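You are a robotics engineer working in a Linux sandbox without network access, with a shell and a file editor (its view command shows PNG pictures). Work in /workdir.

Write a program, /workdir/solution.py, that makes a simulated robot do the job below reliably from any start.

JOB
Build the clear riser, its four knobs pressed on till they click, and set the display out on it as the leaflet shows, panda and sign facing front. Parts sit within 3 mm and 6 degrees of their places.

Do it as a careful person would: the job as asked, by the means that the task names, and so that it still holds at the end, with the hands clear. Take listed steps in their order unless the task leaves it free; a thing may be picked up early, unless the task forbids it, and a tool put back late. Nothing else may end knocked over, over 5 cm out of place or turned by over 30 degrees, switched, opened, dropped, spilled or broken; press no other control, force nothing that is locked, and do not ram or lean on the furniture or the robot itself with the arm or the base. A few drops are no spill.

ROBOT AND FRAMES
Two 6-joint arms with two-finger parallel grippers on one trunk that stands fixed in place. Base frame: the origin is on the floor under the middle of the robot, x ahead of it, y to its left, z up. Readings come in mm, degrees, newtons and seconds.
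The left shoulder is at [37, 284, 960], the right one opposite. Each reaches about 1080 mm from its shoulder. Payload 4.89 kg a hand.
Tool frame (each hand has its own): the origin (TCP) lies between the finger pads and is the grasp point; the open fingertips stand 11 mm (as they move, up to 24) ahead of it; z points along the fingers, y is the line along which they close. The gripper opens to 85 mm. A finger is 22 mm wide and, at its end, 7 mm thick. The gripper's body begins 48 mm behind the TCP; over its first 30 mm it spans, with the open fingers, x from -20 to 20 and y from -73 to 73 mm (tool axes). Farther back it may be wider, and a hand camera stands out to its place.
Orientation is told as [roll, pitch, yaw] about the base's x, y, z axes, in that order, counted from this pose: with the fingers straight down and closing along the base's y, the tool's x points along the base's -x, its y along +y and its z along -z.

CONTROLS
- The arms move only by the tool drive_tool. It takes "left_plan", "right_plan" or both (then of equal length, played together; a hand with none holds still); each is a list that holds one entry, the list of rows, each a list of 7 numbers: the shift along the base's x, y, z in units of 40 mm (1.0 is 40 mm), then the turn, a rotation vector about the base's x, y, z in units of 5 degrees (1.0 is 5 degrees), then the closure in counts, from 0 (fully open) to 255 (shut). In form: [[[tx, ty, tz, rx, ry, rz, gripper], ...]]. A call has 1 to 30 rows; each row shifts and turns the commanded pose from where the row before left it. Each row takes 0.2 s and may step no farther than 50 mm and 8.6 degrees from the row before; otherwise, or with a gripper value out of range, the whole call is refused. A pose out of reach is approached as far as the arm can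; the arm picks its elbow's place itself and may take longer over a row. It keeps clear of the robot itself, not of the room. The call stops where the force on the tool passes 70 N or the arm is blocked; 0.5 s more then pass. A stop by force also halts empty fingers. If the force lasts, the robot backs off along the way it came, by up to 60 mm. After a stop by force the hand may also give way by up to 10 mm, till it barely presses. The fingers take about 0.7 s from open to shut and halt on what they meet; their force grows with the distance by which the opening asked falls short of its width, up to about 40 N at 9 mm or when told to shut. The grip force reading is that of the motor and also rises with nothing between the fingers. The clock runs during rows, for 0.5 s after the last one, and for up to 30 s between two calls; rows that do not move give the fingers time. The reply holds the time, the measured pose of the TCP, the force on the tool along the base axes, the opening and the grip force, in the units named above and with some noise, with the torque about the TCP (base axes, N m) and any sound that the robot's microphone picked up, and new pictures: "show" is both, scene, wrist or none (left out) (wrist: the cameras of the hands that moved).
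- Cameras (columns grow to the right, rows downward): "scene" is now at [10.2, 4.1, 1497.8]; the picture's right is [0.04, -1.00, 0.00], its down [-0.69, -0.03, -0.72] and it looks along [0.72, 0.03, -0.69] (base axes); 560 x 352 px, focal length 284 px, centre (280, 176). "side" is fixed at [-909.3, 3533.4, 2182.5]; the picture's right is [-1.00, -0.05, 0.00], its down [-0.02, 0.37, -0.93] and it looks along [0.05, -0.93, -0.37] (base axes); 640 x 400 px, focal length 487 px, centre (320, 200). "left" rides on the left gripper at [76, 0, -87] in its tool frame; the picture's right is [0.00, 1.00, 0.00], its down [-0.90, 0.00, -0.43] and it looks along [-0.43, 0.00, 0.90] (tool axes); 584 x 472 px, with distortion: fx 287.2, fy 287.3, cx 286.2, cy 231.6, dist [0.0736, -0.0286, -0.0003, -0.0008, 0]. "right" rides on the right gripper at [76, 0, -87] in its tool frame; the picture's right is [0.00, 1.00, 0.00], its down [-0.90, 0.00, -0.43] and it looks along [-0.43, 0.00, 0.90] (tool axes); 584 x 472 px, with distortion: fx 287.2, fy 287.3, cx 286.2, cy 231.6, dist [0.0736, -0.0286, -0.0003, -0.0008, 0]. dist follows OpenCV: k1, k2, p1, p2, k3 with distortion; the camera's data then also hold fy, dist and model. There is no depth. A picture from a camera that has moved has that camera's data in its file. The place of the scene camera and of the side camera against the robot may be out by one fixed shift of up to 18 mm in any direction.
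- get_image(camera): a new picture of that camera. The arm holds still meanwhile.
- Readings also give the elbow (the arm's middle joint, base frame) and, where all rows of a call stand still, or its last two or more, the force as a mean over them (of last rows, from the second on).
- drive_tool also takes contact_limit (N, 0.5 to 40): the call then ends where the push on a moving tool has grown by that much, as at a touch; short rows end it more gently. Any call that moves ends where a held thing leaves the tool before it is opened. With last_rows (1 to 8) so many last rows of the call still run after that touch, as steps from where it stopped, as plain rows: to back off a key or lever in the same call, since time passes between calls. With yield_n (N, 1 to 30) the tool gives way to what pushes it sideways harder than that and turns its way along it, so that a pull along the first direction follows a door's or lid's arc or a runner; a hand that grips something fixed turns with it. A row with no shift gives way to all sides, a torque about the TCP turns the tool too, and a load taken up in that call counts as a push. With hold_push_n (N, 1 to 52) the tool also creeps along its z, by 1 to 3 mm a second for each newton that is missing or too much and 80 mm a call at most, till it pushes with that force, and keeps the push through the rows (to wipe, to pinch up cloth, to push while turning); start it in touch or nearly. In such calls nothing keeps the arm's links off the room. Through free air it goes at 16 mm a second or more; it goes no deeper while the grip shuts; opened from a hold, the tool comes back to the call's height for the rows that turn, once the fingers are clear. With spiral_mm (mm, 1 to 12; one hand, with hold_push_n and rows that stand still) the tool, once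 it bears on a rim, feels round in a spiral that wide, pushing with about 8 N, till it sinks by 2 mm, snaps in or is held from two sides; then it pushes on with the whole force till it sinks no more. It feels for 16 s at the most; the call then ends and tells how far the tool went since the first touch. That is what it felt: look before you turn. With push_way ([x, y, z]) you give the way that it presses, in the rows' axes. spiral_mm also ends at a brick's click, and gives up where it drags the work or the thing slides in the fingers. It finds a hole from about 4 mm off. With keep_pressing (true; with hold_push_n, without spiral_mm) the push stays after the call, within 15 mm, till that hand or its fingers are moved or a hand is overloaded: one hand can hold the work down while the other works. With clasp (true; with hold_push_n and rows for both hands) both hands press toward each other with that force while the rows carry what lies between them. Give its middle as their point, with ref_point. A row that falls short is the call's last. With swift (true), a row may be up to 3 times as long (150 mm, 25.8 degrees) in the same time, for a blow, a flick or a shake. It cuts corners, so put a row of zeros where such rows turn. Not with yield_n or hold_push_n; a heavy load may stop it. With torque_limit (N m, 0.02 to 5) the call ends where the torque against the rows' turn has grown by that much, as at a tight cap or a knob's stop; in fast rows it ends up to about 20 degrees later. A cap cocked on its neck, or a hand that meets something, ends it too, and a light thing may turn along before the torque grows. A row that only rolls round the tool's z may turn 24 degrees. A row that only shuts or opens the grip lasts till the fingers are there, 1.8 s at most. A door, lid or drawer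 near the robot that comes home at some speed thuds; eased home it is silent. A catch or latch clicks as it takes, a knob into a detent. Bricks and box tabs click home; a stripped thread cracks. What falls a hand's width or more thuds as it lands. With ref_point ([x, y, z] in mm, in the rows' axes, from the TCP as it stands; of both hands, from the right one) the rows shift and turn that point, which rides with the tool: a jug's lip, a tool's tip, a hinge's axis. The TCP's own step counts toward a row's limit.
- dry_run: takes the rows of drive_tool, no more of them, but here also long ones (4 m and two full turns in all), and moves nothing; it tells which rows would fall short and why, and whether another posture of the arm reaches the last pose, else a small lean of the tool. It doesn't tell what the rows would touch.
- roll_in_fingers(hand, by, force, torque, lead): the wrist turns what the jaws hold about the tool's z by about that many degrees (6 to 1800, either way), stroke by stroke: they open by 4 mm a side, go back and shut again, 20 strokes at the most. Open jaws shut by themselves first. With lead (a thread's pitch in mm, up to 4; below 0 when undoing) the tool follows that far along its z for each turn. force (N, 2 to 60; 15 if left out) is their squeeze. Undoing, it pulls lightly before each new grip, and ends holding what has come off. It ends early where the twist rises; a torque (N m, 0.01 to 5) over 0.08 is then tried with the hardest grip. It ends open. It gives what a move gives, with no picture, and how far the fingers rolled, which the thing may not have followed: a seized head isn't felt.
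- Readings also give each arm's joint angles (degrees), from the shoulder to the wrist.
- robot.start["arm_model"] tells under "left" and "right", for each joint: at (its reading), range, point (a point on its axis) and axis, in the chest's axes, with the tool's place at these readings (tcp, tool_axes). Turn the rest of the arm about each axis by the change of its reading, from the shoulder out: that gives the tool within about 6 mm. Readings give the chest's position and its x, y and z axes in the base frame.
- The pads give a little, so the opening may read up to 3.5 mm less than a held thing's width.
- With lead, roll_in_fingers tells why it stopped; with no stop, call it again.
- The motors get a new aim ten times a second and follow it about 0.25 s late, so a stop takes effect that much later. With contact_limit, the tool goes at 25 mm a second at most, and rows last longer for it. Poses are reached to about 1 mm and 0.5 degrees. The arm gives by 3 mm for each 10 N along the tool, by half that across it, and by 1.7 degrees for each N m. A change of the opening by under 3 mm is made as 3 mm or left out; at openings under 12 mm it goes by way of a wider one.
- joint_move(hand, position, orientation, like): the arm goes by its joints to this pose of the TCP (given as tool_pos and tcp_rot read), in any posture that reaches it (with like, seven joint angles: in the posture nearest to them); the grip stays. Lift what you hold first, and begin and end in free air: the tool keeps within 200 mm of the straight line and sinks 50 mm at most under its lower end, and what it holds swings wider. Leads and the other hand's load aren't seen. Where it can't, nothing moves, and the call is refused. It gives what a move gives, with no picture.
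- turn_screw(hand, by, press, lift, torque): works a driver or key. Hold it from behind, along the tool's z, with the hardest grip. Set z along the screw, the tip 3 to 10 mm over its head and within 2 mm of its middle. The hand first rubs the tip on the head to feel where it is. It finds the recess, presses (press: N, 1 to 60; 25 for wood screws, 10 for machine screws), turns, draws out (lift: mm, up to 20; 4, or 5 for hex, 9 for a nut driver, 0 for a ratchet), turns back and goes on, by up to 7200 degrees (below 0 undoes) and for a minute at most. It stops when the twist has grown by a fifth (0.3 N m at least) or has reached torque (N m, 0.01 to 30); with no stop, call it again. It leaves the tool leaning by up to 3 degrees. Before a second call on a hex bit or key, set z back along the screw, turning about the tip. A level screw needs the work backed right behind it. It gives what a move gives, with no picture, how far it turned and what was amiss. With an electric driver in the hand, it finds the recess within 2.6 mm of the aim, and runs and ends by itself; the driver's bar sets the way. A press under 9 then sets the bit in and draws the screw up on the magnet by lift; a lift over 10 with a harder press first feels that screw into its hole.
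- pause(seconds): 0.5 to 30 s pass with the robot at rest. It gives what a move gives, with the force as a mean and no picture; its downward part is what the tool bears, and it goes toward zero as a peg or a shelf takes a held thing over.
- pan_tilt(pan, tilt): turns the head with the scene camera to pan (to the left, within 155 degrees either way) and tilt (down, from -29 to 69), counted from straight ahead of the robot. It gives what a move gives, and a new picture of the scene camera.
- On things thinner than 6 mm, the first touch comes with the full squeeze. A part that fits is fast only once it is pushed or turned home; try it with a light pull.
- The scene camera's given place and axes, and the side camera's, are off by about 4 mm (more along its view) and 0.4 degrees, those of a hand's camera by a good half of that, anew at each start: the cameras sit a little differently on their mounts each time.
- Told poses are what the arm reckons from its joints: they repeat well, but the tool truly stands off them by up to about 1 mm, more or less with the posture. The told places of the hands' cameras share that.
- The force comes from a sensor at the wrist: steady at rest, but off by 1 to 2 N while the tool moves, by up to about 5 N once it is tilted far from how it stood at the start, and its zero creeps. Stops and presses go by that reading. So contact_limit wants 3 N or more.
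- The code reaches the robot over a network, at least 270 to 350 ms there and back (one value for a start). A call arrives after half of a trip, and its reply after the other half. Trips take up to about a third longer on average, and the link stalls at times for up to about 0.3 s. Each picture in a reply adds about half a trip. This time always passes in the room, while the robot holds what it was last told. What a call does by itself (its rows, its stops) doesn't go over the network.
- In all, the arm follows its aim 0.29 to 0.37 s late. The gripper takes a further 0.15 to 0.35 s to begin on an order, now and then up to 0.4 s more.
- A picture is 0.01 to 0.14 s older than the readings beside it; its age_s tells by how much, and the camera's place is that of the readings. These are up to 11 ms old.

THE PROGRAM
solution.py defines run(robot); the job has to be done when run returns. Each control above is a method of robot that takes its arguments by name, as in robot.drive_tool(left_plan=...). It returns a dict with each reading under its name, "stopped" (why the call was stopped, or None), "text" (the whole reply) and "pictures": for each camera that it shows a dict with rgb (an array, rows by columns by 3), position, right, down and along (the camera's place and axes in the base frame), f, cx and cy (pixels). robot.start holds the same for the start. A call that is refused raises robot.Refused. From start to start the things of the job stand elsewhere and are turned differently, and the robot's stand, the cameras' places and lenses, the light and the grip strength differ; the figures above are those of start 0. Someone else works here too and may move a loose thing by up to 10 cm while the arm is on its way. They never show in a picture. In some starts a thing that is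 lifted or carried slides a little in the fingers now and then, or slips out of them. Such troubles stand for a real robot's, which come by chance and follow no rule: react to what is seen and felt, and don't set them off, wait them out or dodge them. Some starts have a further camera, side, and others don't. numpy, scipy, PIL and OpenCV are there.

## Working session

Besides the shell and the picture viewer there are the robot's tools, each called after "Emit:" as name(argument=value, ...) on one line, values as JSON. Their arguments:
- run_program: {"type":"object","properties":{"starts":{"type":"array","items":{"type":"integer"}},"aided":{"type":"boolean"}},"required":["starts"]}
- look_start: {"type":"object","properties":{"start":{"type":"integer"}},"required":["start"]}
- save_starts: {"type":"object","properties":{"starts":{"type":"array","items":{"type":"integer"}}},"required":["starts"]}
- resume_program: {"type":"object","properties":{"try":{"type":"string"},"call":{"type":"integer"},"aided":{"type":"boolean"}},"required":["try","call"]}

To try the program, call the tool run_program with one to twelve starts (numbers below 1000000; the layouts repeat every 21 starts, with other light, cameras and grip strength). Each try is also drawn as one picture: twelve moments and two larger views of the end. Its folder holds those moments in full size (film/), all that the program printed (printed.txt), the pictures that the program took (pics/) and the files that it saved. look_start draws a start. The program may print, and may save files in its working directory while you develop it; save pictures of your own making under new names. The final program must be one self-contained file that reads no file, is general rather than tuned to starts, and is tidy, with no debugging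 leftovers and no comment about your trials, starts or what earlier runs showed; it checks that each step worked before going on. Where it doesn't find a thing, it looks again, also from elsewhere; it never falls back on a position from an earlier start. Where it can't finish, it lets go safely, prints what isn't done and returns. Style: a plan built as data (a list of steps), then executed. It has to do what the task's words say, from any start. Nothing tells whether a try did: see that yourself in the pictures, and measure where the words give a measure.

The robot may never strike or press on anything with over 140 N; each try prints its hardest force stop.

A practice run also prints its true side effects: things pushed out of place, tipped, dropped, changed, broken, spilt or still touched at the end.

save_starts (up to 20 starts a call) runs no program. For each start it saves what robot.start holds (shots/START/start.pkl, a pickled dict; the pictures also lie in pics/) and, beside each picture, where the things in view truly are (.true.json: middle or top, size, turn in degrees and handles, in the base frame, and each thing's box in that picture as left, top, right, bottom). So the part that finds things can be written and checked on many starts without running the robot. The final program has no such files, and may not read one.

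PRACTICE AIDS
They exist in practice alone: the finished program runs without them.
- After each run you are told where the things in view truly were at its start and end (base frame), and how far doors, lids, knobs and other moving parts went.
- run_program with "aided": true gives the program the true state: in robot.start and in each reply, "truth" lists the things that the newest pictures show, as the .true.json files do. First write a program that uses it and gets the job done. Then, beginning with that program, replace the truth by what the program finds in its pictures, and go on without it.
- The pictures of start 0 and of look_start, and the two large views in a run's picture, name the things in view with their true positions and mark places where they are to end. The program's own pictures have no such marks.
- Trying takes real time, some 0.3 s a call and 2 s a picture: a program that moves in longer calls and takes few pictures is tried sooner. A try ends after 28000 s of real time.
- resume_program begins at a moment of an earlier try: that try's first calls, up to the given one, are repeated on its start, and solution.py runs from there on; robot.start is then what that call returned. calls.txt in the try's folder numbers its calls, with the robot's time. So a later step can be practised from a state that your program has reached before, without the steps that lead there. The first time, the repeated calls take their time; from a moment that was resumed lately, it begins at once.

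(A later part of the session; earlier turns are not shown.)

```bash
cd /workdir && cat src/c_vision.py src/d_space.py
```

```text
# -------------------------------------------------------------------------------------- vision

# Ranges of hue, saturation and value, in a picture balanced so that the table is (1, 1, 1).
COLOURS = {
    "table": ((-60, 300), (0, 0.14), (0.4, 1.7)),
    "wood": ((22, 37), (0.33, 0.8), (0.25, 1.9)),
    "yellow": ((38, 58), (0.4, 1), (0.5, 9)),
    "orange": ((9, 27), (0.55, 1), (0.5, 9)),
    "blue": ((205, 238), (0.28, 1), (0.25, 9)),
    "green": ((140, 200), (0.14, 1), (0.08, 0.9)),
    "red": ((-14, 12), (0.4, 1), (0.15, 1.4)),
    "foil": ((105, 153), (0.55, 1), (0.1, 9)),
    "lawn": ((58, 110), (0.3, 1), (0.12, 1.3)),
    "purple": ((-75, 20), (0.13, 0.6), (0.15, 1.1)),
    "brass": ((34, 60), (0.45, 1), (0.15, 9)),
    "rim": ((18, 42), (0.25, 1), (0.5, 9)),
    "paper": ((25, 70), (0.055, 0.32), (0.5, 9)),
    "label": ((25, 60), (0.15, 0.62), (0.4, 9)),
    "glare": ((-60, 300), (0, 0.2), (1.5, 9)),
    "black": ((-60, 300), (0, 1), (0, 0.4)),
    "steel": ((-60, 300), (0, 0.4), (0.3, 0.9)),
    "line": ((-60, 300), (0, 0.5), (0.5, 9)),
}
BITS = {name: 1 << i for i, name in enumerate(COLOURS)}
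HIDDEN = 1 << len(COLOURS)


def bits_of(part):
    return sum(BITS[name] for name in part.colour.split())


@dataclass
class Lens:
    """Corrections to a hand camera: shift (3), turn (3), focal length in percent; table colour."""
    error: np.ndarray = field(default_factory=lambda: np.zeros(7))
    grey: np.ndarray = None


class View:
    """One picture of a hand camera, with the pose of the tool that took it."""

    def __init__(self, picture, lens, tool, opening):
        self.picture, self.lens, self.tool, self.opening = picture, lens, tool, opening
        self.rgb = cv2.GaussianBlur(picture["rgb"].astype(np.float32), (0, 0), 0.7)
        self.size = np.array(self.rgb.shape[1::-1])
        left, _, right = np.linalg.svd([picture[axis] for axis in ("right", "down", "along")])
        self.told = frame(picture["position"], (left @ right).T)
        self.correct()

    def correct(self):
        self.camera = nudged(self.told, self.lens.error[:6])
        self.eye = place_of(self.camera)

    def project(self, points):
        """Pixel positions of points; those behind the camera land far outside the picture."""
        picture, local = self.picture, (points - self.eye) @ self.camera[:3, :3]
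        x, y = (local[..., i] / np.maximum(local[..., 2], 1) for i in (0, 1))
        k1, k2, p1, p2, k3 = picture["dist"]
        r = np.minimum(x * x + y * y, 2)
        gain, zoom = 1 + r * (k1 + r * (k2 + r * k3)), 1 + self.lens.error[6] / 100
        u = (x * gain + 2 * p1 * x * y + p2 * (r + 2 * x * x)) * picture["f"] * zoom
        v = (y * gain + 2 * p2 * x * y + p1 * (r + 2 * y * y)) * picture["fy"] * zoom
        return np.stack([u + picture["cx"] - 0.5, v + picture["cy"] - 0.5], -1)

    def lookup(self, image, pixels):
        """The nearest pixels' values; what lies outside gets the value of the border."""
        index = np.clip(pixels + 0.5, 0, self.size - 1).astype(np.int32)
        return image[index[..., 1], index[..., 0]]

    def cover(self, mask, pose, part):
        points = apply(pose, part.points)
        points = points[(points - self.eye) @ self.camera[:3, 2] > 10]
        if len(points):
            corners = self.project(points).round().astype(np.int32)
            cv2.fillConvexPoly(mask, cv2.convexHull(corners), 1)

    @cached_property
    def own_hand(self):
        mask = np.zeros(self.rgb.shape[:2], np.uint8)
        mask[[0, -1]] = mask[:, [0, -1]] = 1
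        for part in finger_parts(self.opening) + [PALM]:
            self.cover(mask, self.tool, part)
        return mask

    def hidden(self, others=(), roles=("solid", "print")):
        """The pixels that show the hand, or the parts of other things that have these roles."""
        mask = self.own_hand.copy()
        for other in others:
            for part in other.shape.parts:
                if part.role in roles:
                    self.cover(mask, other.pose, part)
        return cv2.dilate(mask, np.ones((5, 5), np.uint8)) > 0

    @cached_property
    def colours(self):
        """For each pixel, the bits of all the colours that it might be."""
        balanced = (self.rgb / self.lens.grey).astype(np.float32)
        hue, saturation, value = cv2.split(cv2.cvtColor(balanced, cv2.COLOR_RGB2HSV))
        grey = balanced.mean(-1)
        opened = cv2.morphologyEx(grey, cv2.MORPH_OPEN, np.ones((7, 7), np.uint8))
        closed = cv2.morphologyEx(grey, cv2.MORPH_CLOSE, np.ones((31, 31), np.uint8))
        dull = cv2.morphologyEx(saturation, cv2.MORPH_OPEN, np.ones((13, 13), np.uint8))
        also = {"line": grey > 1.1 * opened + 0.02, "steel": grey < 0.88 * closed,
                "rim": saturation > dull + 0.17}
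        bits = np.zeros(hue.shape, np.int32)
        for name, (hues, saturations, values) in COLOURS.items():
            match = ((hue - hues[0]) % 360 <= hues[1] - hues[0]) & also.get(name, True)
            match &= (saturation >= saturations[0]) & (saturation <= saturations[1])
            match &= (value >= values[0]) & (value <= values[1])
            if name in ("line", "rim"):
                match = cv2.dilate(match.astype(np.uint8), np.ones((3, 3), np.uint8)) > 0
            bits[match] |= BITS[name]
        return bits


def table_grid(spacing):
    """Points on the part of the table plane that the arms reach."""
    x, y = np.meshgrid(np.arange(520, 1160, spacing), np.arange(-700, 780, spacing), indexing="ij")
    return np.stack([x, y, np.full(x.shape, TABLE)], -1)


def balance(views):
    """The colour of the table, which fills most of these views of one camera."""
    points = table_grid(10)[10:-12, 30:-30].reshape(-1, 3)
    seen = np.vstack([view.lookup(view.rgb, pixels)[~view.lookup(view.hidden(), pixels)]
                      for view in views for pixels in [view.project(points)]])
    grey = np.median(seen[seen.min(1) > 0.7 * seen.max(1)], axis=0)
    for _ in range(3):
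        grey = np.median(seen[(seen / grey).min(1) > 0.88 * (seen / grey).max(1)], axis=0)
    return grey


def table_outline(views):
    """The four corners of the stretch of table top that the views show."""
    points = table_grid(3)
    votes = sum(np.where(view.lookup(view.colours, pixels) & BITS["table"], 1, -1)
                * ~view.lookup(view.hidden(), pixels)
                for view in views for pixels in [view.project(points)])
    bare = cv2.morphologyEx((votes > 0).astype(np.uint8), cv2.MORPH_OPEN, np.ones((7, 7), np.uint8))
    _, labels, stats, _ = cv2.connectedComponentsWithStats(bare)
    top = points[labels == 1 + stats[1:, cv2.CC_STAT_AREA].argmax()]
    return cv2.boxPoints(cv2.minAreaRect(top[:, :2].astype(np.float32)))


def sky():
    """Directions spread evenly over the upper half of a sphere."""
    height, angle = (np.arange(130) + 0.5) / 130, np.arange(130) * np.pi * (3 - 5 ** 0.5)
    return np.c_[np.c_[np.cos(angle), np.sin(angle)] * np.sqrt(1 - height ** 2)[:, None], height]


SKY = sky()
RESTS = {"upright": frame(), "on its side": about(Y, 90), "on its back": about(X, -90),
         "on its face": about(X, 90), "upside down": about(X, 180)}


@cache
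def template(shape, rest):
    """The shape resting on level ground: its pose, sample points on its surface and on rings
    around it, their colours, which are on the surface, and their weights from each direction."""
    turn = RESTS[rest]
    pose = raised(turn, -apply(turn, shape.points)[:, 2].min())
    if rest != "upright":
        pose[:2, 3] -= apply(turn, [shape.middle])[0, :2]
    points, normals, bits = shape.samples
    body = apply(pose, shape.points)
    corners = body[ConvexHull(body[:, :2]).vertices] * (1, 1, 0)
    ring = trace(corners, length(corners - np.roll(corners, 1, 0)).sum() / 40)
    outward = np.cross(np.roll(ring, -1, 0) - np.roll(ring, 1, 0), Z)
    ring += outward / length(outward)[:, None] * (5 + shape.radius / 25)
    ring = np.vstack([ring, ring + min(body[:, 2].max(), 90) * Z]) if shape.solids else ring[:0]
    ways = SKY @ turn[:3, :3]
    weights, ring_weights = (ways @ normals.T).clip(min=0), np.ones((len(ways), len(ring)))
    for part in shape.solids:
        weights *= ~part.crossed(points, ways[:, None], 0, 1e3)
        ring_weights *= ~part.crossed(apply(inverse(pose), ring), ways[:, None], -1e3, 1e3)
    return (pose, np.vstack([apply(pose, points), ring]),
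            np.r_[bits, np.full(len(ring), bits_of(shape.parts[0]))],
            np.arange(len(points) + len(ring)) < len(points), np.c_[weights, ring_weights])


class Matcher:
    """Tells how well the colours in some views agree with a shape at rest on given spots.

    The surface has to show its colours, and the rings around it other ones."""

    def __init__(self, shape, views, others, rest="upright"):
        self.shape, self.views = shape, views
        self.rest, *self.samples, self.weights = template(shape, rest)
        roles = ("solid", "print", "support") if shape.radius > 90 else ("solid", "print")
        self.images = [np.where(view.hidden(others, roles), HIDDEN, view.colours) for view in views]

    def tally(self, poses, stride=1):
        """Summed over the views: how much is in sight and how much of that disagrees,
        each for the surface and for the rings."""
        points, bits, surface = (column[::stride] for column in self.samples)
        world = apply(poses, points).astype(np.float32)
        middle = apply(poses, [points.mean(0)])[..., 0, :]
        groups = np.c_[surface, ~surface] / len(points)
        sight, wrong = np.zeros((2,) + poses.shape[:-2] + (2,))
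        for view, image in zip(self.views, self.images):
            way = np.einsum("...i,...ij->...j", view.eye - middle, poses[..., :3, :3])
            found = view.lookup(image, view.project(world))
            weight = self.weights[:, ::stride][(way @ SKY.T).argmax(-1)] * (found != HIDDEN)
            sight += weight @ groups
            wrong += (weight * ((found & bits > 0) != surface)) @ groups
        return sight, wrong

    def score(self, poses, stride=1):
        sight, wrong = self.tally(poses, stride)
        return 0.6 * sight[..., 0] - wrong[..., 0] - wrong[..., 1]

    def likeness(self, pose, least=0.01):
        """The share of the surface that agrees, less what the rings speak against it;
        0 if too little is in sight."""
        sight, wrong = self.tally(pose)
        return 1 - (wrong[0] + wrong[1]) / sight[0] if sight[0] > least else 0

    def climb(self, pose, step, turn):
        """The best pose nearby on the same level."""
        while step > 0.4:
            dx, dy, yaw = grid([0, -step, step], [0, -step, step], np.unique([0, -turn, turn]))
            poses = np.vstack([pose[None], pose @ level(dx, dy, 0, yaw)])
            best = self.score(poses).round(9).argmax()
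            pose = poses[best]
            if best == 0:
                step, turn = step / 2, turn / 2
        return pose

    def search(self, spots, allowed, step):
        """The best pose, at any yaw, on a grid of spots; None if the colour is nowhere."""
        main = self.shape.parts[0]
        height = apply(self.rest, main.points)[:, 2].mean()
        hits = sum(view.lookup(image, view.project(spots + height * Z)) & bits_of(main) > 0
                   for view, image in zip(self.views, self.images))
        hits = cv2.GaussianBlur(hits * allowed * 1.0, (0, 0), self.shape.radius / step / 2.5)
        spots = spots[allowed & (hits > 0.15 * hits.max())]
        spots = spots[np.argsort(-hits[allowed & (hits > 0.15 * hits.max())])[:1200]]
        if len(spots) == 0:
            return None
        repeat = self.shape.repeat if abs(self.rest[2, 2]) > 0.99 else 360
        turn = min(np.degrees(step / self.shape.radius) * 1.5, 20) if repeat > 15 else 0
        poses = frame(spots)[:, None] @ about(Z, np.arange(0, repeat, turn or repeat))
        poses = poses.reshape(-1, 4, 4)
        for stride, keep in ((13, 4000), (3, 300), (1, 4)):
            scores = np.concatenate([self.score(poses[i:i + 5000], stride)
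                                     for i in range(0, len(poses), 5000)])
            poses = poses[np.argsort(-scores)[:keep]]
        return max((self.climb(pose, step / 2, turn / 2) for pose in poses), key=self.score)


def contour(view, things):
    """Points on the outlines of the things as the view sees them, the outlines' normals in the
    picture, and which of the points are on printed lines."""
    found = []
    for thing in things:
        eye = apply(inverse(thing.pose), [view.eye])[0]
        for part in thing.shape.parts:
            if part.role in ("clear", "floor"):
                continue
            first, second = part.silhouette(eye)
            ray = (first + second) / 2 - eye
            spans = view.picture["f"] * length(np.cross(second - first, ray)) / length(ray) ** 2
            edge, share = spread_over(spans, np.clip(spans.sum() / 150, 2.5, 8))
            way = (second - first)[edge]
            points = first[edge] + share * way
            found.append((apply(thing.pose, points),
                          apply(thing.pose, points + way / length(way)[:, None]),
                          np.full(len(points), part.role == "line")))
    points, onward, is_line = (np.concatenate(column) for column in zip(*found))
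    seen = np.ones(len(points), bool)
    for thing in things:
        local = apply(inverse(thing.pose), np.vstack([view.eye, points]))
        for solid in thing.shape.solids:
            seen &= ~solid.crossed(local[0], local[1:] - local[0], 0, 1)
    way = view.project(onward[seen]) - view.project(points[seen])
    return points[seen], way[:, ::-1] * (1, -1) / (length(way)[:, None] + 1e-9), is_line[seen]


def edges(view, things, hidden, reach):
    """Outline points of the things, the pixels of the edges found near them, and their normals."""
    points, across, is_line = contour(view, things)
    pixels = view.project(points)
    offsets = np.arange(-reach - 4, reach + 4.01, 0.25)
    probes = (pixels[:, None] + offsets[:, None] * across[:, None]).astype(np.float32)
    profile = cv2.remap(view.rgb, probes[..., 0], probes[..., 1], cv2.INTER_CUBIC)

    def at(shift):
        return profile[:, 16 + shift:len(offsets) - 16 + shift]

    ridge = np.minimum(length(at(0) - at(-14)), length(at(0) - at(14)))
    ridge *= at(0)[..., 0] > at(-14)[..., 0] / 2 + at(14)[..., 0] / 2
    strength = np.where(is_line[:, None], ridge, length(at(3) - at(-3)))
    sharp = np.where(is_line[:, None], length(2 * at(0) - at(-9) - at(9)), strength)
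    rows, last = np.arange(len(points)), strength.shape[1] - 3
    peak = (strength * (1 - 0.3 * (offsets[16:-16] / reach) ** 2)).argmax(1).clip(2, last)
    for _ in range(4):
        peak = (peak + np.argmax([sharp[rows, peak + i] for i in (-1, 0, 1)], 0) - 1).clip(2, last)
    low, middle, high = (sharp[rows, peak + i] for i in (-2, 0, 2))
    bend = np.minimum(low - 2 * middle + high, -1e-6)
    shift = offsets[16:-16][peak] + np.clip(0.25 * (low - high) / bend, -0.3, 0.3)
    found = pixels + shift[:, None] * across
    good = (strength[rows, peak] > 6) & (abs(shift) < reach - 0.6)
    good &= ~view.lookup(hidden, pixels) & ~view.lookup(hidden, found)
    return points[good], found[good], across[good]


def misfit(view, points, found, across):
    return ((view.project(points) - found) * across).sum(-1)


def refine(things, views, others, spread, reaches=(5, 3, 2, 2), axes=None):
    """Move the things as one so that their outlines meet the edges in the views.

    `spread` tells how far they may be off along and about the `axes` of the first thing;
    0 holds that motion fixed. Returns how many outline points then lie on an edge, and what
    share that is of those in sight."""
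    spread = np.array(spread, float)
    free = spread > 0
    axes = frame(things[0].centre, things[0].pose[:3, :3]) if axes is None else axes
    masks = [view.hidden(others) for view in views]
    start = [thing.pose for thing in things]

    def motion(values):
        change = np.zeros(6)
        change[free] = values * spread[free]
        return nudged(axes, change) @ inverse(axes)

    values = np.zeros(free.sum())
    for reach in reaches:
        sightings = [edges(view, things, mask, reach) for view, mask in zip(views, masks)]
        undo = inverse(motion(values))

        def residuals(trial):
            moved = motion(trial) @ undo
            return np.concatenate([misfit(view, apply(moved, points), *rest)
                                   for view, (points, *rest) in zip(views, sightings)])

        values = least_squares(lambda trial: np.r_[residuals(trial), trial * reach / 8], values,
                               loss="cauchy", f_scale=reach / 4, max_nfev=12).x
        for thing, pose in zip(things, start):
            thing.pose = motion(values) @ pose
    agreeing = (abs(residuals(values)) < 0.8).sum()
    in_sight = sum((~view.lookup(mask, view.project(contour(view, things)[0]))).sum()
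                   for view, mask in zip(views, masks))
    return agreeing, agreeing / max(in_sight, 1)


def calibrate(deck, views, others):
    """Fit the errors of the hand cameras, and the deck's pose, to its outlines in the views."""
    lenses = list({id(view.lens): view.lens for view in views}.values())
    start = deck.pose
    spread = np.r_[30, 30, 0.15, 10, np.tile([2, 2, 2, 0.4, 0.4, 0.4, 0.7], len(lenses))]
    values = np.r_[0, 0, 0, 0, np.ravel([lens.error for lens in lenses])] / spread

    def adopt(trial):
        trial = trial * spread
        deck.pose = start @ level(*trial[:4])
        for lens, error in zip(lenses, trial[4:].reshape(-1, 7)):
            lens.error = error
        for view in views:
            view.correct()

    for reach in (9, 6, 4, 2.5, 2):
        sightings = [edges(view, [deck], view.hidden(others), reach) for view in views]
        undo = inverse(deck.pose)

        def residuals(trial):
            adopt(trial)
            return np.concatenate([misfit(view, apply(deck.pose @ undo, points), *rest)
                                   for view, (points, *rest) in zip(views, sightings)]
                                  + [trial * reach / 8])

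        values = least_squares(residuals, values, loss="cauchy", f_scale=reach / 5, max_nfev=15).x
        adopt(values)
    return np.median(abs(residuals(values)))


# ------------------------------------------------------------------------ reach and free space

DOWN = frame(rotation=np.diag([-1.0, 1, -1]))


def tool_pose(position, angles):
    return frame(position, Rotation.from_euler("xyz", angles, degrees=True).as_matrix()) @ DOWN


def posture(side, tools):
    """For poses of the left (1) or right (-1) tool: the reach that the arm has to spare,
    the roll of its last joint, and the level direction in which it points."""
    mirror = np.array([1, side, 1])
    x, z = tools[..., :3, 0] * mirror, tools[..., :3, 2] * mirror
    wrist = place_of(tools) * mirror - 242 * z - (60, 420, 960)
    pan = np.arctan2(wrist[..., 1], wrist[..., 0]) + np.arcsin(134 / length(wrist[..., :2]))
    ahead = np.stack([np.cos(pan), np.sin(pan), 0 * pan], -1)
    link = np.cross(z, np.cross(Z, ahead))
    link /= length(link)[..., None]
    spare = 817 - np.sqrt(length(wrist - 100 * link) ** 2 - 134 ** 2)
    roll = np.degrees(np.arctan2(-(x * np.cross(link, z)).sum(-1), -(x * link).sum(-1)))
    return spare, roll, ahead * mirror


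def within_reach(side, tools):
    """The poses, drawn toward the shoulder where the arm would not get there."""
    for _ in range(2):
        spare, _, ahead = posture(side, tools)
        tools = frame(ahead * np.minimum(spare - 4, 0)[..., None]) @ tools
    return tools


def blend(side, start, goal):
    """Closely spaced tool poses from start to goal that turn the way the wrist can."""
    ends = []
    for pose in (start, goal):
        angles = Rotation.from_matrix((pose @ DOWN)[:3, :3]).as_euler("xyz", degrees=True)
        ahead = posture(side, pose)[2]
        pan = np.degrees(np.arctan2(ahead[1], ahead[0]))
        ends.append(np.r_[place_of(pose), angles[:2], pan + wrap(angles[2] - pan)])
    change = ends[1] - ends[0]
    rows = int(np.ceil(max(length(change[:3]) / 24, length(change[3:]) / 7, 1)))
    values = np.linspace(*ends, 4 * rows + 1)
    return tool_pose(values[:, :3], values[:, 3:])


def skin(parts, spacing, margin=0):
    """Points all over the parts; a fourth column holds the margin to be kept around each."""
    dense = np.vstack([part.points for part in parts] + [part.surface(3000)[0] for part in parts])
    points = dense[np.unique((dense / spacing).round(), axis=0, return_index=True)[1]]
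    return np.c_[points, np.full(len(points), margin)]


@cache
def gripper_skin(opening):
    fingers = finger_parts(opening)
    return np.vstack([skin(fingers[:2], 6), skin(fingers[2:] + [PALM], 13, 2),
                      skin(WRIST[::2], 22, 6), skin(WRIST[1:2], 45, 12)])


@cache
def thing_skin(shape):
    return skin(shape.parts, np.clip(shape.radius / 5, 6, 16))


class Relief:
    """The height of the things over each millimetre of the table, widened by even margins."""
    CORNER, SIZE = np.array([450, -800]), np.array([850, 1700])

    def __init__(self, things):
        heights = np.full(self.SIZE, TABLE, np.float32)
        for part in [part.moved(thing.pose) for thing in things for part in thing.shape.parts
                     if part.role not in ("print", "line")]:
            corners = self.cells(part.points)
            low, high = corners.min(0), corners.max(0) + 1
            inside = np.zeros(high - low, np.uint8)
            cv2.fillConvexPoly(inside, cv2.convexHull(corners - low)[..., ::-1].copy(), 1)
            cells = np.argwhere(inside) + low
            roofs = part.planes[part.planes[:, 2] > 0.1]
            top = (-((cells + self.CORNER) @ roofs[:, :2].T + roofs[:, 3]) / roofs[:, 2]).min(-1)
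            top = top.clip(max=part.points[:, 2].max())
            heights[tuple(cells.T)] = np.maximum(heights[tuple(cells.T)], top)
        widened = [heights]
        for _ in range(14):
            crossed = cv2.dilate(widened[-1], cv2.getStructuringElement(cv2.MORPH_CROSS, (3, 3)))
            widened.append(cv2.dilate(crossed, np.ones((3, 3), np.uint8)))
        self.heights = np.stack(widened)

    def cells(self, points):
        return np.clip(points[..., :2] - self.CORNER + 0.5, 0, self.SIZE - 1).astype(np.int32)

    def overlap(self, poses, body, margin):
        """How far a body in each of these poses would have to rise to clear everything."""
        world = apply(poses.astype(np.float32), body[:, :3].astype(np.float32))
        cells, widths = self.cells(world), (body[:, 3].astype(int) + margin) // 2
        return (self.heights[widths, cells[..., 0], cells[..., 1]] - world[..., 2]).max(-1)

    def crowding(self, poses, body):
        """A cost for the poses that grows as the room around the body shrinks."""
        cost, free = np.full(len(poses), np.inf), np.arange(len(poses))
        for margin, price in ((0, 9), (2, 2), (4, 0.7), (6, 0.25), (10, 0)):
            free = free[self.overlap(poses[free], body, margin) < -0.4]
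            cost[free] = price
        return cost

    def route(self, side, start, goal, body, gap):
        """Poses that lead straight up from start and then, `gap` above all things, over goal."""
        poses = blend(side, start, goal)
        poses[:, 2, 3] = min(start[2, 3], goal[2, 3])
        for _ in range(2):
            rise = self.overlap(poses, body, 14) + gap
            rise[-1] = max(rise[-1], goal[2, 3] - poses[-1, 2, 3])
            rise[0] = max(rise[0], start[2, 3] - poses[0, 2, 3])
            apart = abs(np.subtract.outer(*[np.arange(len(poses))] * 2))
            heights = (poses[:, 2, 3] + rise.clip(min=0) - 8 * (apart - 4).clip(min=0)).max(1)
            poses[:, 2, 3] = heights
            poses = within_reach(side, poses)
        return [poses[0], *poses[::4]]


# -------------------------------------------------------------------------------------- grasps

@dataclass(frozen=True)
class Handle:
    """Two opposite faces of a thing that the fingers can pinch."""
    width: float
    depths: tuple           # heights for the fingers' lowest corner, the best first
    azimuths: tuple = (0,)  # at 0 the fingers close along the thing's y
    at: tuple = (0, 0)
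    shifts: tuple = (0,)    # along the faces
    squeeze: float = 12     # by how much the opening asked falls short of the width
    lean: float = 55        # the most that the tool may lean along the faces
    cost: float = 0


HANDLES = {
    "plinth": [Handle(36.5, (8.5,), (90, 270), (-20, -60), lean=15),
               Handle(36.5, (8.5,), (90, 270), (-90, -60), lean=15, cost=1),
               Handle(15, (21.5,), (0, 180), SLOT, (0, -25, 25), cost=8)],
    "deck": [Handle(4, (6,), (0, 180), (0, 55.5), lean=10)],
    "post": [Handle(15, (56, 70))],
    "sign": [Handle(4, (20, 32), (0, 180))],
    "knob": [Handle(20, (1.5, 4))],
    "dish": [Handle(55.6, (1.5, 5), (90,), shifts=(0, -15, 15), squeeze=4)],
    "panda": [Handle(33, (42,), (0, 180), squeeze=5), Handle(37.4, (44,), (90, 270), squeeze=5)],
    "truffle": [Handle(21.4, (4.5, 1.5), squeeze=2.5)],
    **{f"{colour} tin": [Handle(36.4, (20, 34), squeeze=6)] for colour in SOCKETS},
    **{f"{colour} tub": [Handle(46, (46, 60), (0,), shifts=(0, -16, 16), squeeze=6),
                         Handle(57.6, (46, 60), (90,), shifts=(0, -11, 11), squeeze=6)]
       for colour in ("green", "red")},
}


@cache
def grasps(shape, handle, flipped):
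    """Tool poses in the thing's frame, one row for each turn after which the thing looks the
    same again, and a cost for each column. Flipped grasps come from the underside."""
    leans = np.arange(-handle.lean, handle.lean + 1, 5)
    azimuth, depth, shift, lean, centred = grid(handle.azimuths, handle.depths, handle.shifts,
                                                leans, (0, 1))
    corner = -11 * np.clip(lean / 35, -1, 1) * (1 - centred)
    height = depth + (11 - abs(corner)) * abs(np.sin(np.radians(lean)))
    poses = (level(*handle.at, height, azimuth) @ level(shift, 0, 0) @ about(Y, lean) @ DOWN
             @ level(-corner, 0, -fingertip(handle.width)))
    if flipped:
        poses = nudged(frame(), [0, 0, 0, 0, 180, 0], shape.middle) @ poses
    cost = handle.cost + 1.5 * (depth != handle.depths[0]) + 2 * (shift != 0) + 3 * centred
    keep = (centred == 0) | (abs(lean) >= 35)
    return about(Z, np.arange(0, 360, shape.repeat))[:, None] @ poses[keep], cost[keep]


def effort(side, tools, relief, opening):
    """A cost for working at each of the tool poses, infinite where the arm cannot."""
    spare, roll, _ = posture(side, raised(tools, 20))
    lean = tilt_of(tools @ DOWN)
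    cost = (lean / 22) ** 2 + (roll / 125) ** 4 + ((25 - spare).clip(min=0) / 10) ** 2
    cost += 1.5 * (-tools[..., 2, 0]).clip(min=0)
    possible = (spare > 3) & (abs(roll) < 163) & (lean < 58)
    cost[possible] += relief.crowding(tools[possible], gripper_skin(round(opening)))
    return np.where(possible, cost, np.inf), roll


@dataclass
class Move:
    """A way to take a thing and to bring it to a goal."""
    cost: float
    side: int
    handle: Handle
    opening: float
    grasp: np.ndarray       # the tool's pose in the thing's frame
    spin: np.ndarray        # which of the goal's equal turns the thing ends in


def choose_move(thing, goal, before, after):
    """The cheapest move, given the relief when it is taken and when it is let go; or None."""
    moves = []
    for side, handle in product((1, -1), HANDLES[thing.kind]):
        poses, cost = grasps(thing.shape, handle, thing.pose[2, 2] < -0.5)
        leave, last_roll = effort(side, goal @ poses, after, handle.width + 6)
        if np.isinf(leave).all():
            continue
        useful = np.isfinite(leave).any(0)
        poses, cost, leave, last_roll = (a[..., useful, :, :] if a.ndim > 2 else a[..., useful]
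                                         for a in (poses, cost, leave, last_roll))
        for opening, price in ((handle.width + 15, 0), (handle.width + 6, 3)):
            take, first_roll = effort(side, thing.pose @ poses, before, opening)
            total = take[:, None] + leave + abs(first_roll[:, None] - last_roll) / 150 + cost
            first, last, column = np.unravel_index(total.argmin(), total.shape)
            moves.append(Move(total.min() + price, side, handle, opening, poses[first, column],
                              poses[last, column] @ inverse(poses[first, column])))
            if total.min() < 6:
                break
    return min((move for move in moves if np.isfinite(move.cost)), key=lambda move: move.cost,
               default=None)
```

```bash
cd /workdir && cat src/e_hands.py src/f_scene.py
```

```text
# --------------------------------------------------------------------------------------- hands

class Hand:
    """One arm with its gripper and its camera."""

    def __init__(self, robot, name, side):
        self.robot, self.name, self.side = robot, name, side
        self.lens, self.counts, self.clicked = Lens(), 0, False
        self.held, self.grasp = None, None
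        self.note(robot.start)

    def note(self, reply):
        self.tool = tool_pose(reply[f"{self.name}_tool_pos"], reply[f"{self.name}_tcp_rot"])
        self.opening = reply[f"{self.name}_grip_width"]
        self.force = np.array(reply[f"{self.name}_contact_force"])
        self.clicked |= "click" in reply["text"]
        if self.held:
            self.held.pose = self.tool @ inverse(self.grasp)

    def play(self, rows, **options):
        """Play rows of six numbers; returns why the robot stopped short, or None."""
        for first in range(0, len(rows), 30):
            plan = [[[*map(float, row), self.counts] for row in rows[first:first + 30]]]
            reply = self.robot.drive_tool(**{f"{self.name}_plan": plan}, **options)
            self.note(reply)
            if self.held and (self.opening < 1.5 or "left the tool" in (reply["stopped"] or "")):
                thing, self.held = self.held, None
                thing.lost = True
                raise Setback(f"the {thing.kind} slipped out of the fingers")
            if reply["stopped"]:
                return reply["stopped"]
        return None

    def rows(self, poses, strides):
        """The rows that lead through the poses, each leg in strides of at most so many mm."""
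        rows, last = [], self.tool
        for pose, stride in zip(poses, np.broadcast_to(strides, len(poses))):
            shift = place_of(pose) - place_of(last)
            turn = Rotation.from_matrix(pose[:3, :3] @ last[:3, :3].T).as_rotvec(degrees=True)
            count = int(np.ceil(max(length(shift) / stride, length(turn) / min(8, stride), 1)))
            rows += [np.r_[shift / 40, turn / 5] / count] * count
            last = pose
        return rows

    def go(self, poses, stride=30):
        """Move through free air."""
        stopped = self.play(self.rows(poses, stride) + [np.zeros(6)])
        if stopped:
            raise Setback(f"the {self.name} arm was stopped: {stopped}")

    def lower(self, goal, gently, limit=4):
        """Go down to the goal, the last `gently` mm slowly, or till the tool meets something.
        Returns how far above the goal it then stands."""
        above = raised(goal, np.clip(self.tool[2, 3] - goal[2, 3], 0, gently))
        self.play(self.rows([above, goal], (5, 1.5)), contact_limit=limit)
        return self.tool[2, 3] - goal[2, 3]

    def press(self, force, seconds=1.0, **options):
        """Push straight down with this force."""
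        self.play([np.zeros(6)] * round(seconds / 0.2), hold_push_n=force, push_way=[0, 0, -1],
                  **options)

    def aim_fingers(self, opening):
        """Set the opening that the next rows will ask for."""
        self.counts = int(np.clip(round((85.3 - opening) / 0.335), 0, 255))

    def move_fingers(self, opening):
        self.aim_fingers(opening)
        self.play([np.zeros(6)] * 4)

    def look(self):
        picture = self.robot.get_image(camera=self.name)["pictures"][self.name]
        return View(picture, self.lens, self.tool, self.opening)


def vantage(point, distance, angles):
    """The tool pose at these angles from which the hand's camera looks at the point."""
    return tool_pose(point, angles) @ frame(np.array([0.43, 0, -0.9]) * distance - (76, 0, -87))

# ----------------------------------------------------------------------------- what stands where

INVENTORY = ["plinth", "rack", "leaflet", "deck", "red tub", "green tub", "yellow tin",
             "orange tin", "blue tin", "sign in holder", "panda", "dish",
             *["truffle"] * 3, *["knob"] * 4]
TUMBLERS = ["knob", "truffle"]
PORTABLE = set(HANDLES) - {"plinth", "deck"}
FLOORS = {"plinth": PLINTH_TOP, "deck": DECK_TOP, "dish": DISH_FLOOR}


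class Scene:
    """What is known of the table and the things on it."""

    def __init__(self, corners):
        self.sides = ConvexHull(corners).equations
        self.things = []

    def all(self, kind):
        return [thing for thing in self.things if thing.kind == kind]

    def one(self, kind):
        return self.all(kind)[0]

    def riders(self, base):
        """The thing itself and, after it, everything that stands on it."""
        return [base] + [thing for thing in self.things
                         if thing is not base and thing.rides_on(base)]

    def without(self, *things):
        return [thing for thing in self.things if thing not in things and not thing.lost]

    def inland(self, points):
        """How far the points lie inside the table's edges."""
        return -(points[..., :2] @ self.sides[:, :2].T + self.sides[:, 2]).max(-1)

    def shift(self, thing, pose):
        change = pose @ inverse(thing.pose)
        for rider in self.riders(thing):
            rider.pose = change @ rider.pose

    def sharpen(self, thing, views):
        """Refine the pose of a resting thing by its edges."""
        group = self.riders(thing)
        turn = 6 if thing.shape.repeat > 15 or thing.rest != "upright" else 0
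        return refine(group, views, self.without(*group), [4, 4, 0, 0, 0, turn],
                      axes=frame(thing.centre))

    def confirm(self, thing, views):
        """Whether the views show the thing about where it should be; if so, update its pose."""
        matcher = Matcher(thing.shape, views, self.without(thing), thing.rest)
        turn = 0 if thing.shape.repeat == 15 and thing.rest == "upright" else 4
        expected, fits = thing.pose, []
        climbed = matcher.climb(expected @ inverse(matcher.rest), 3, turn) @ matcher.rest
        for start in (expected, climbed):
            self.shift(thing, start)
            fits.append((*self.sharpen(thing, views), thing.pose))
        count, share, pose = max(fits, key=lambda fit: fit[0])
        likeness = matcher.likeness(pose @ inverse(matcher.rest))
        self.debug = count, share, likeness, [int(f[0]) for f in fits]
        there = count >= 10 and (share > 0.5 or share > 0.3 and likeness > 0.4)
        self.shift(thing, pose if there else expected)
        return there

    def ground(self, thing, step):
        """A grid of the spots on which the thing could lie, and what is under each."""
        spots = table_grid(step)
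        under = np.full(spots.shape[:2], None)
        for base in self.without(*self.riders(thing)):
            if base.kind in FLOORS and base.shape.radius > thing.shape.radius:
                top = base.pose[2, 3] + FLOORS[base.kind]
                local = apply(inverse(base.pose), spots)
                over = (abs(local[..., :2]) < base.shape.points.max(0)[:2]).all(-1)
                over &= spots[..., 2] < top
                spots[over, 2], under[over] = top, base
        return spots, under

    def discover(self, thing, views, rests=("upright",), within=np.inf):
        """Search the views for the thing, up to a distance from where it was last seen."""
        step = 5 if thing.kind == "deck" else float(np.clip(thing.shape.radius / 5, 4, 16))
        spots, under = self.ground(thing, step)
        allowed = (self.inland(spots) > 0) & (length(spots[..., :2] - thing.pose[:2, 3]) < within)
        found = []
        for rest in rests:
            matcher = Matcher(thing.shape, views, self.without(*self.riders(thing)), rest)
            spot = matcher.search(spots, allowed, step)
            if spot is not None and self.inland(place_of(spot)) > 0 \
                    and matcher.likeness(spot, 0.1) > 0.42:
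                found.append((matcher.likeness(spot), rest, spot, matcher.rest))
        if not found:
            return False
        _, thing.rest, spot, resting = max(found, key=lambda entry: entry[0])
        self.shift(thing, spot @ resting)
        thing.on, thing.lost = under.flat[length(spots - place_of(spot)).argmin()], False
        self.sharpen(thing, views)
        return True

    def free_spots(self, thing, near, reserved=()):
        """Well spread spots on the table with room for the thing, the nearest first."""
        relief = Relief(self.without(thing) + list(reserved))
        room = cv2.distanceTransform((relief.heights[0] <= TABLE).astype(np.uint8), cv2.DIST_L2, 3)
        spots = table_grid(10).reshape(-1, 3)
        room = room[tuple(relief.cells(spots).T)] - length(thing.shape.points[:, :2]).max()
        tools = frame(spots + 70 * Z) @ DOWN
        reached = np.maximum(posture(1, tools)[0], posture(-1, tools)[0]) > 15
        cost = length(spots[:, :2] - near[:2]) - 4 * room.clip(max=60)
        cost[(room < 22) | (self.inland(spots) < 55) | ~reached] = np.inf
        while np.isfinite(cost).any():
            spot = spots[cost.argmin()]
            yield spot
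            cost[length(spots - spot) < 70] = np.inf

    def in_the_way(self, thing, paths, margin):
        """For each path of a sliding thing, which of the other things it comes too near."""
        others = self.without(*self.riders(thing))
        limit = thing.shape.points.max(0)[:2] + margin
        hits = []
        for other in others:
            points = apply(other.pose, thing_skin(other.shape)[:, :3])
            points = points[points[:, 2] < TABLE + 70] * (1, 1, 0)
            edge = trace(points[ConvexHull(points[:, :2]).vertices], 12)
            hits.append((abs(apply(inverse(paths), edge)[..., :2]) < limit).all(-1).any((-1, -2)))
        return others, np.transpose(hits)
```

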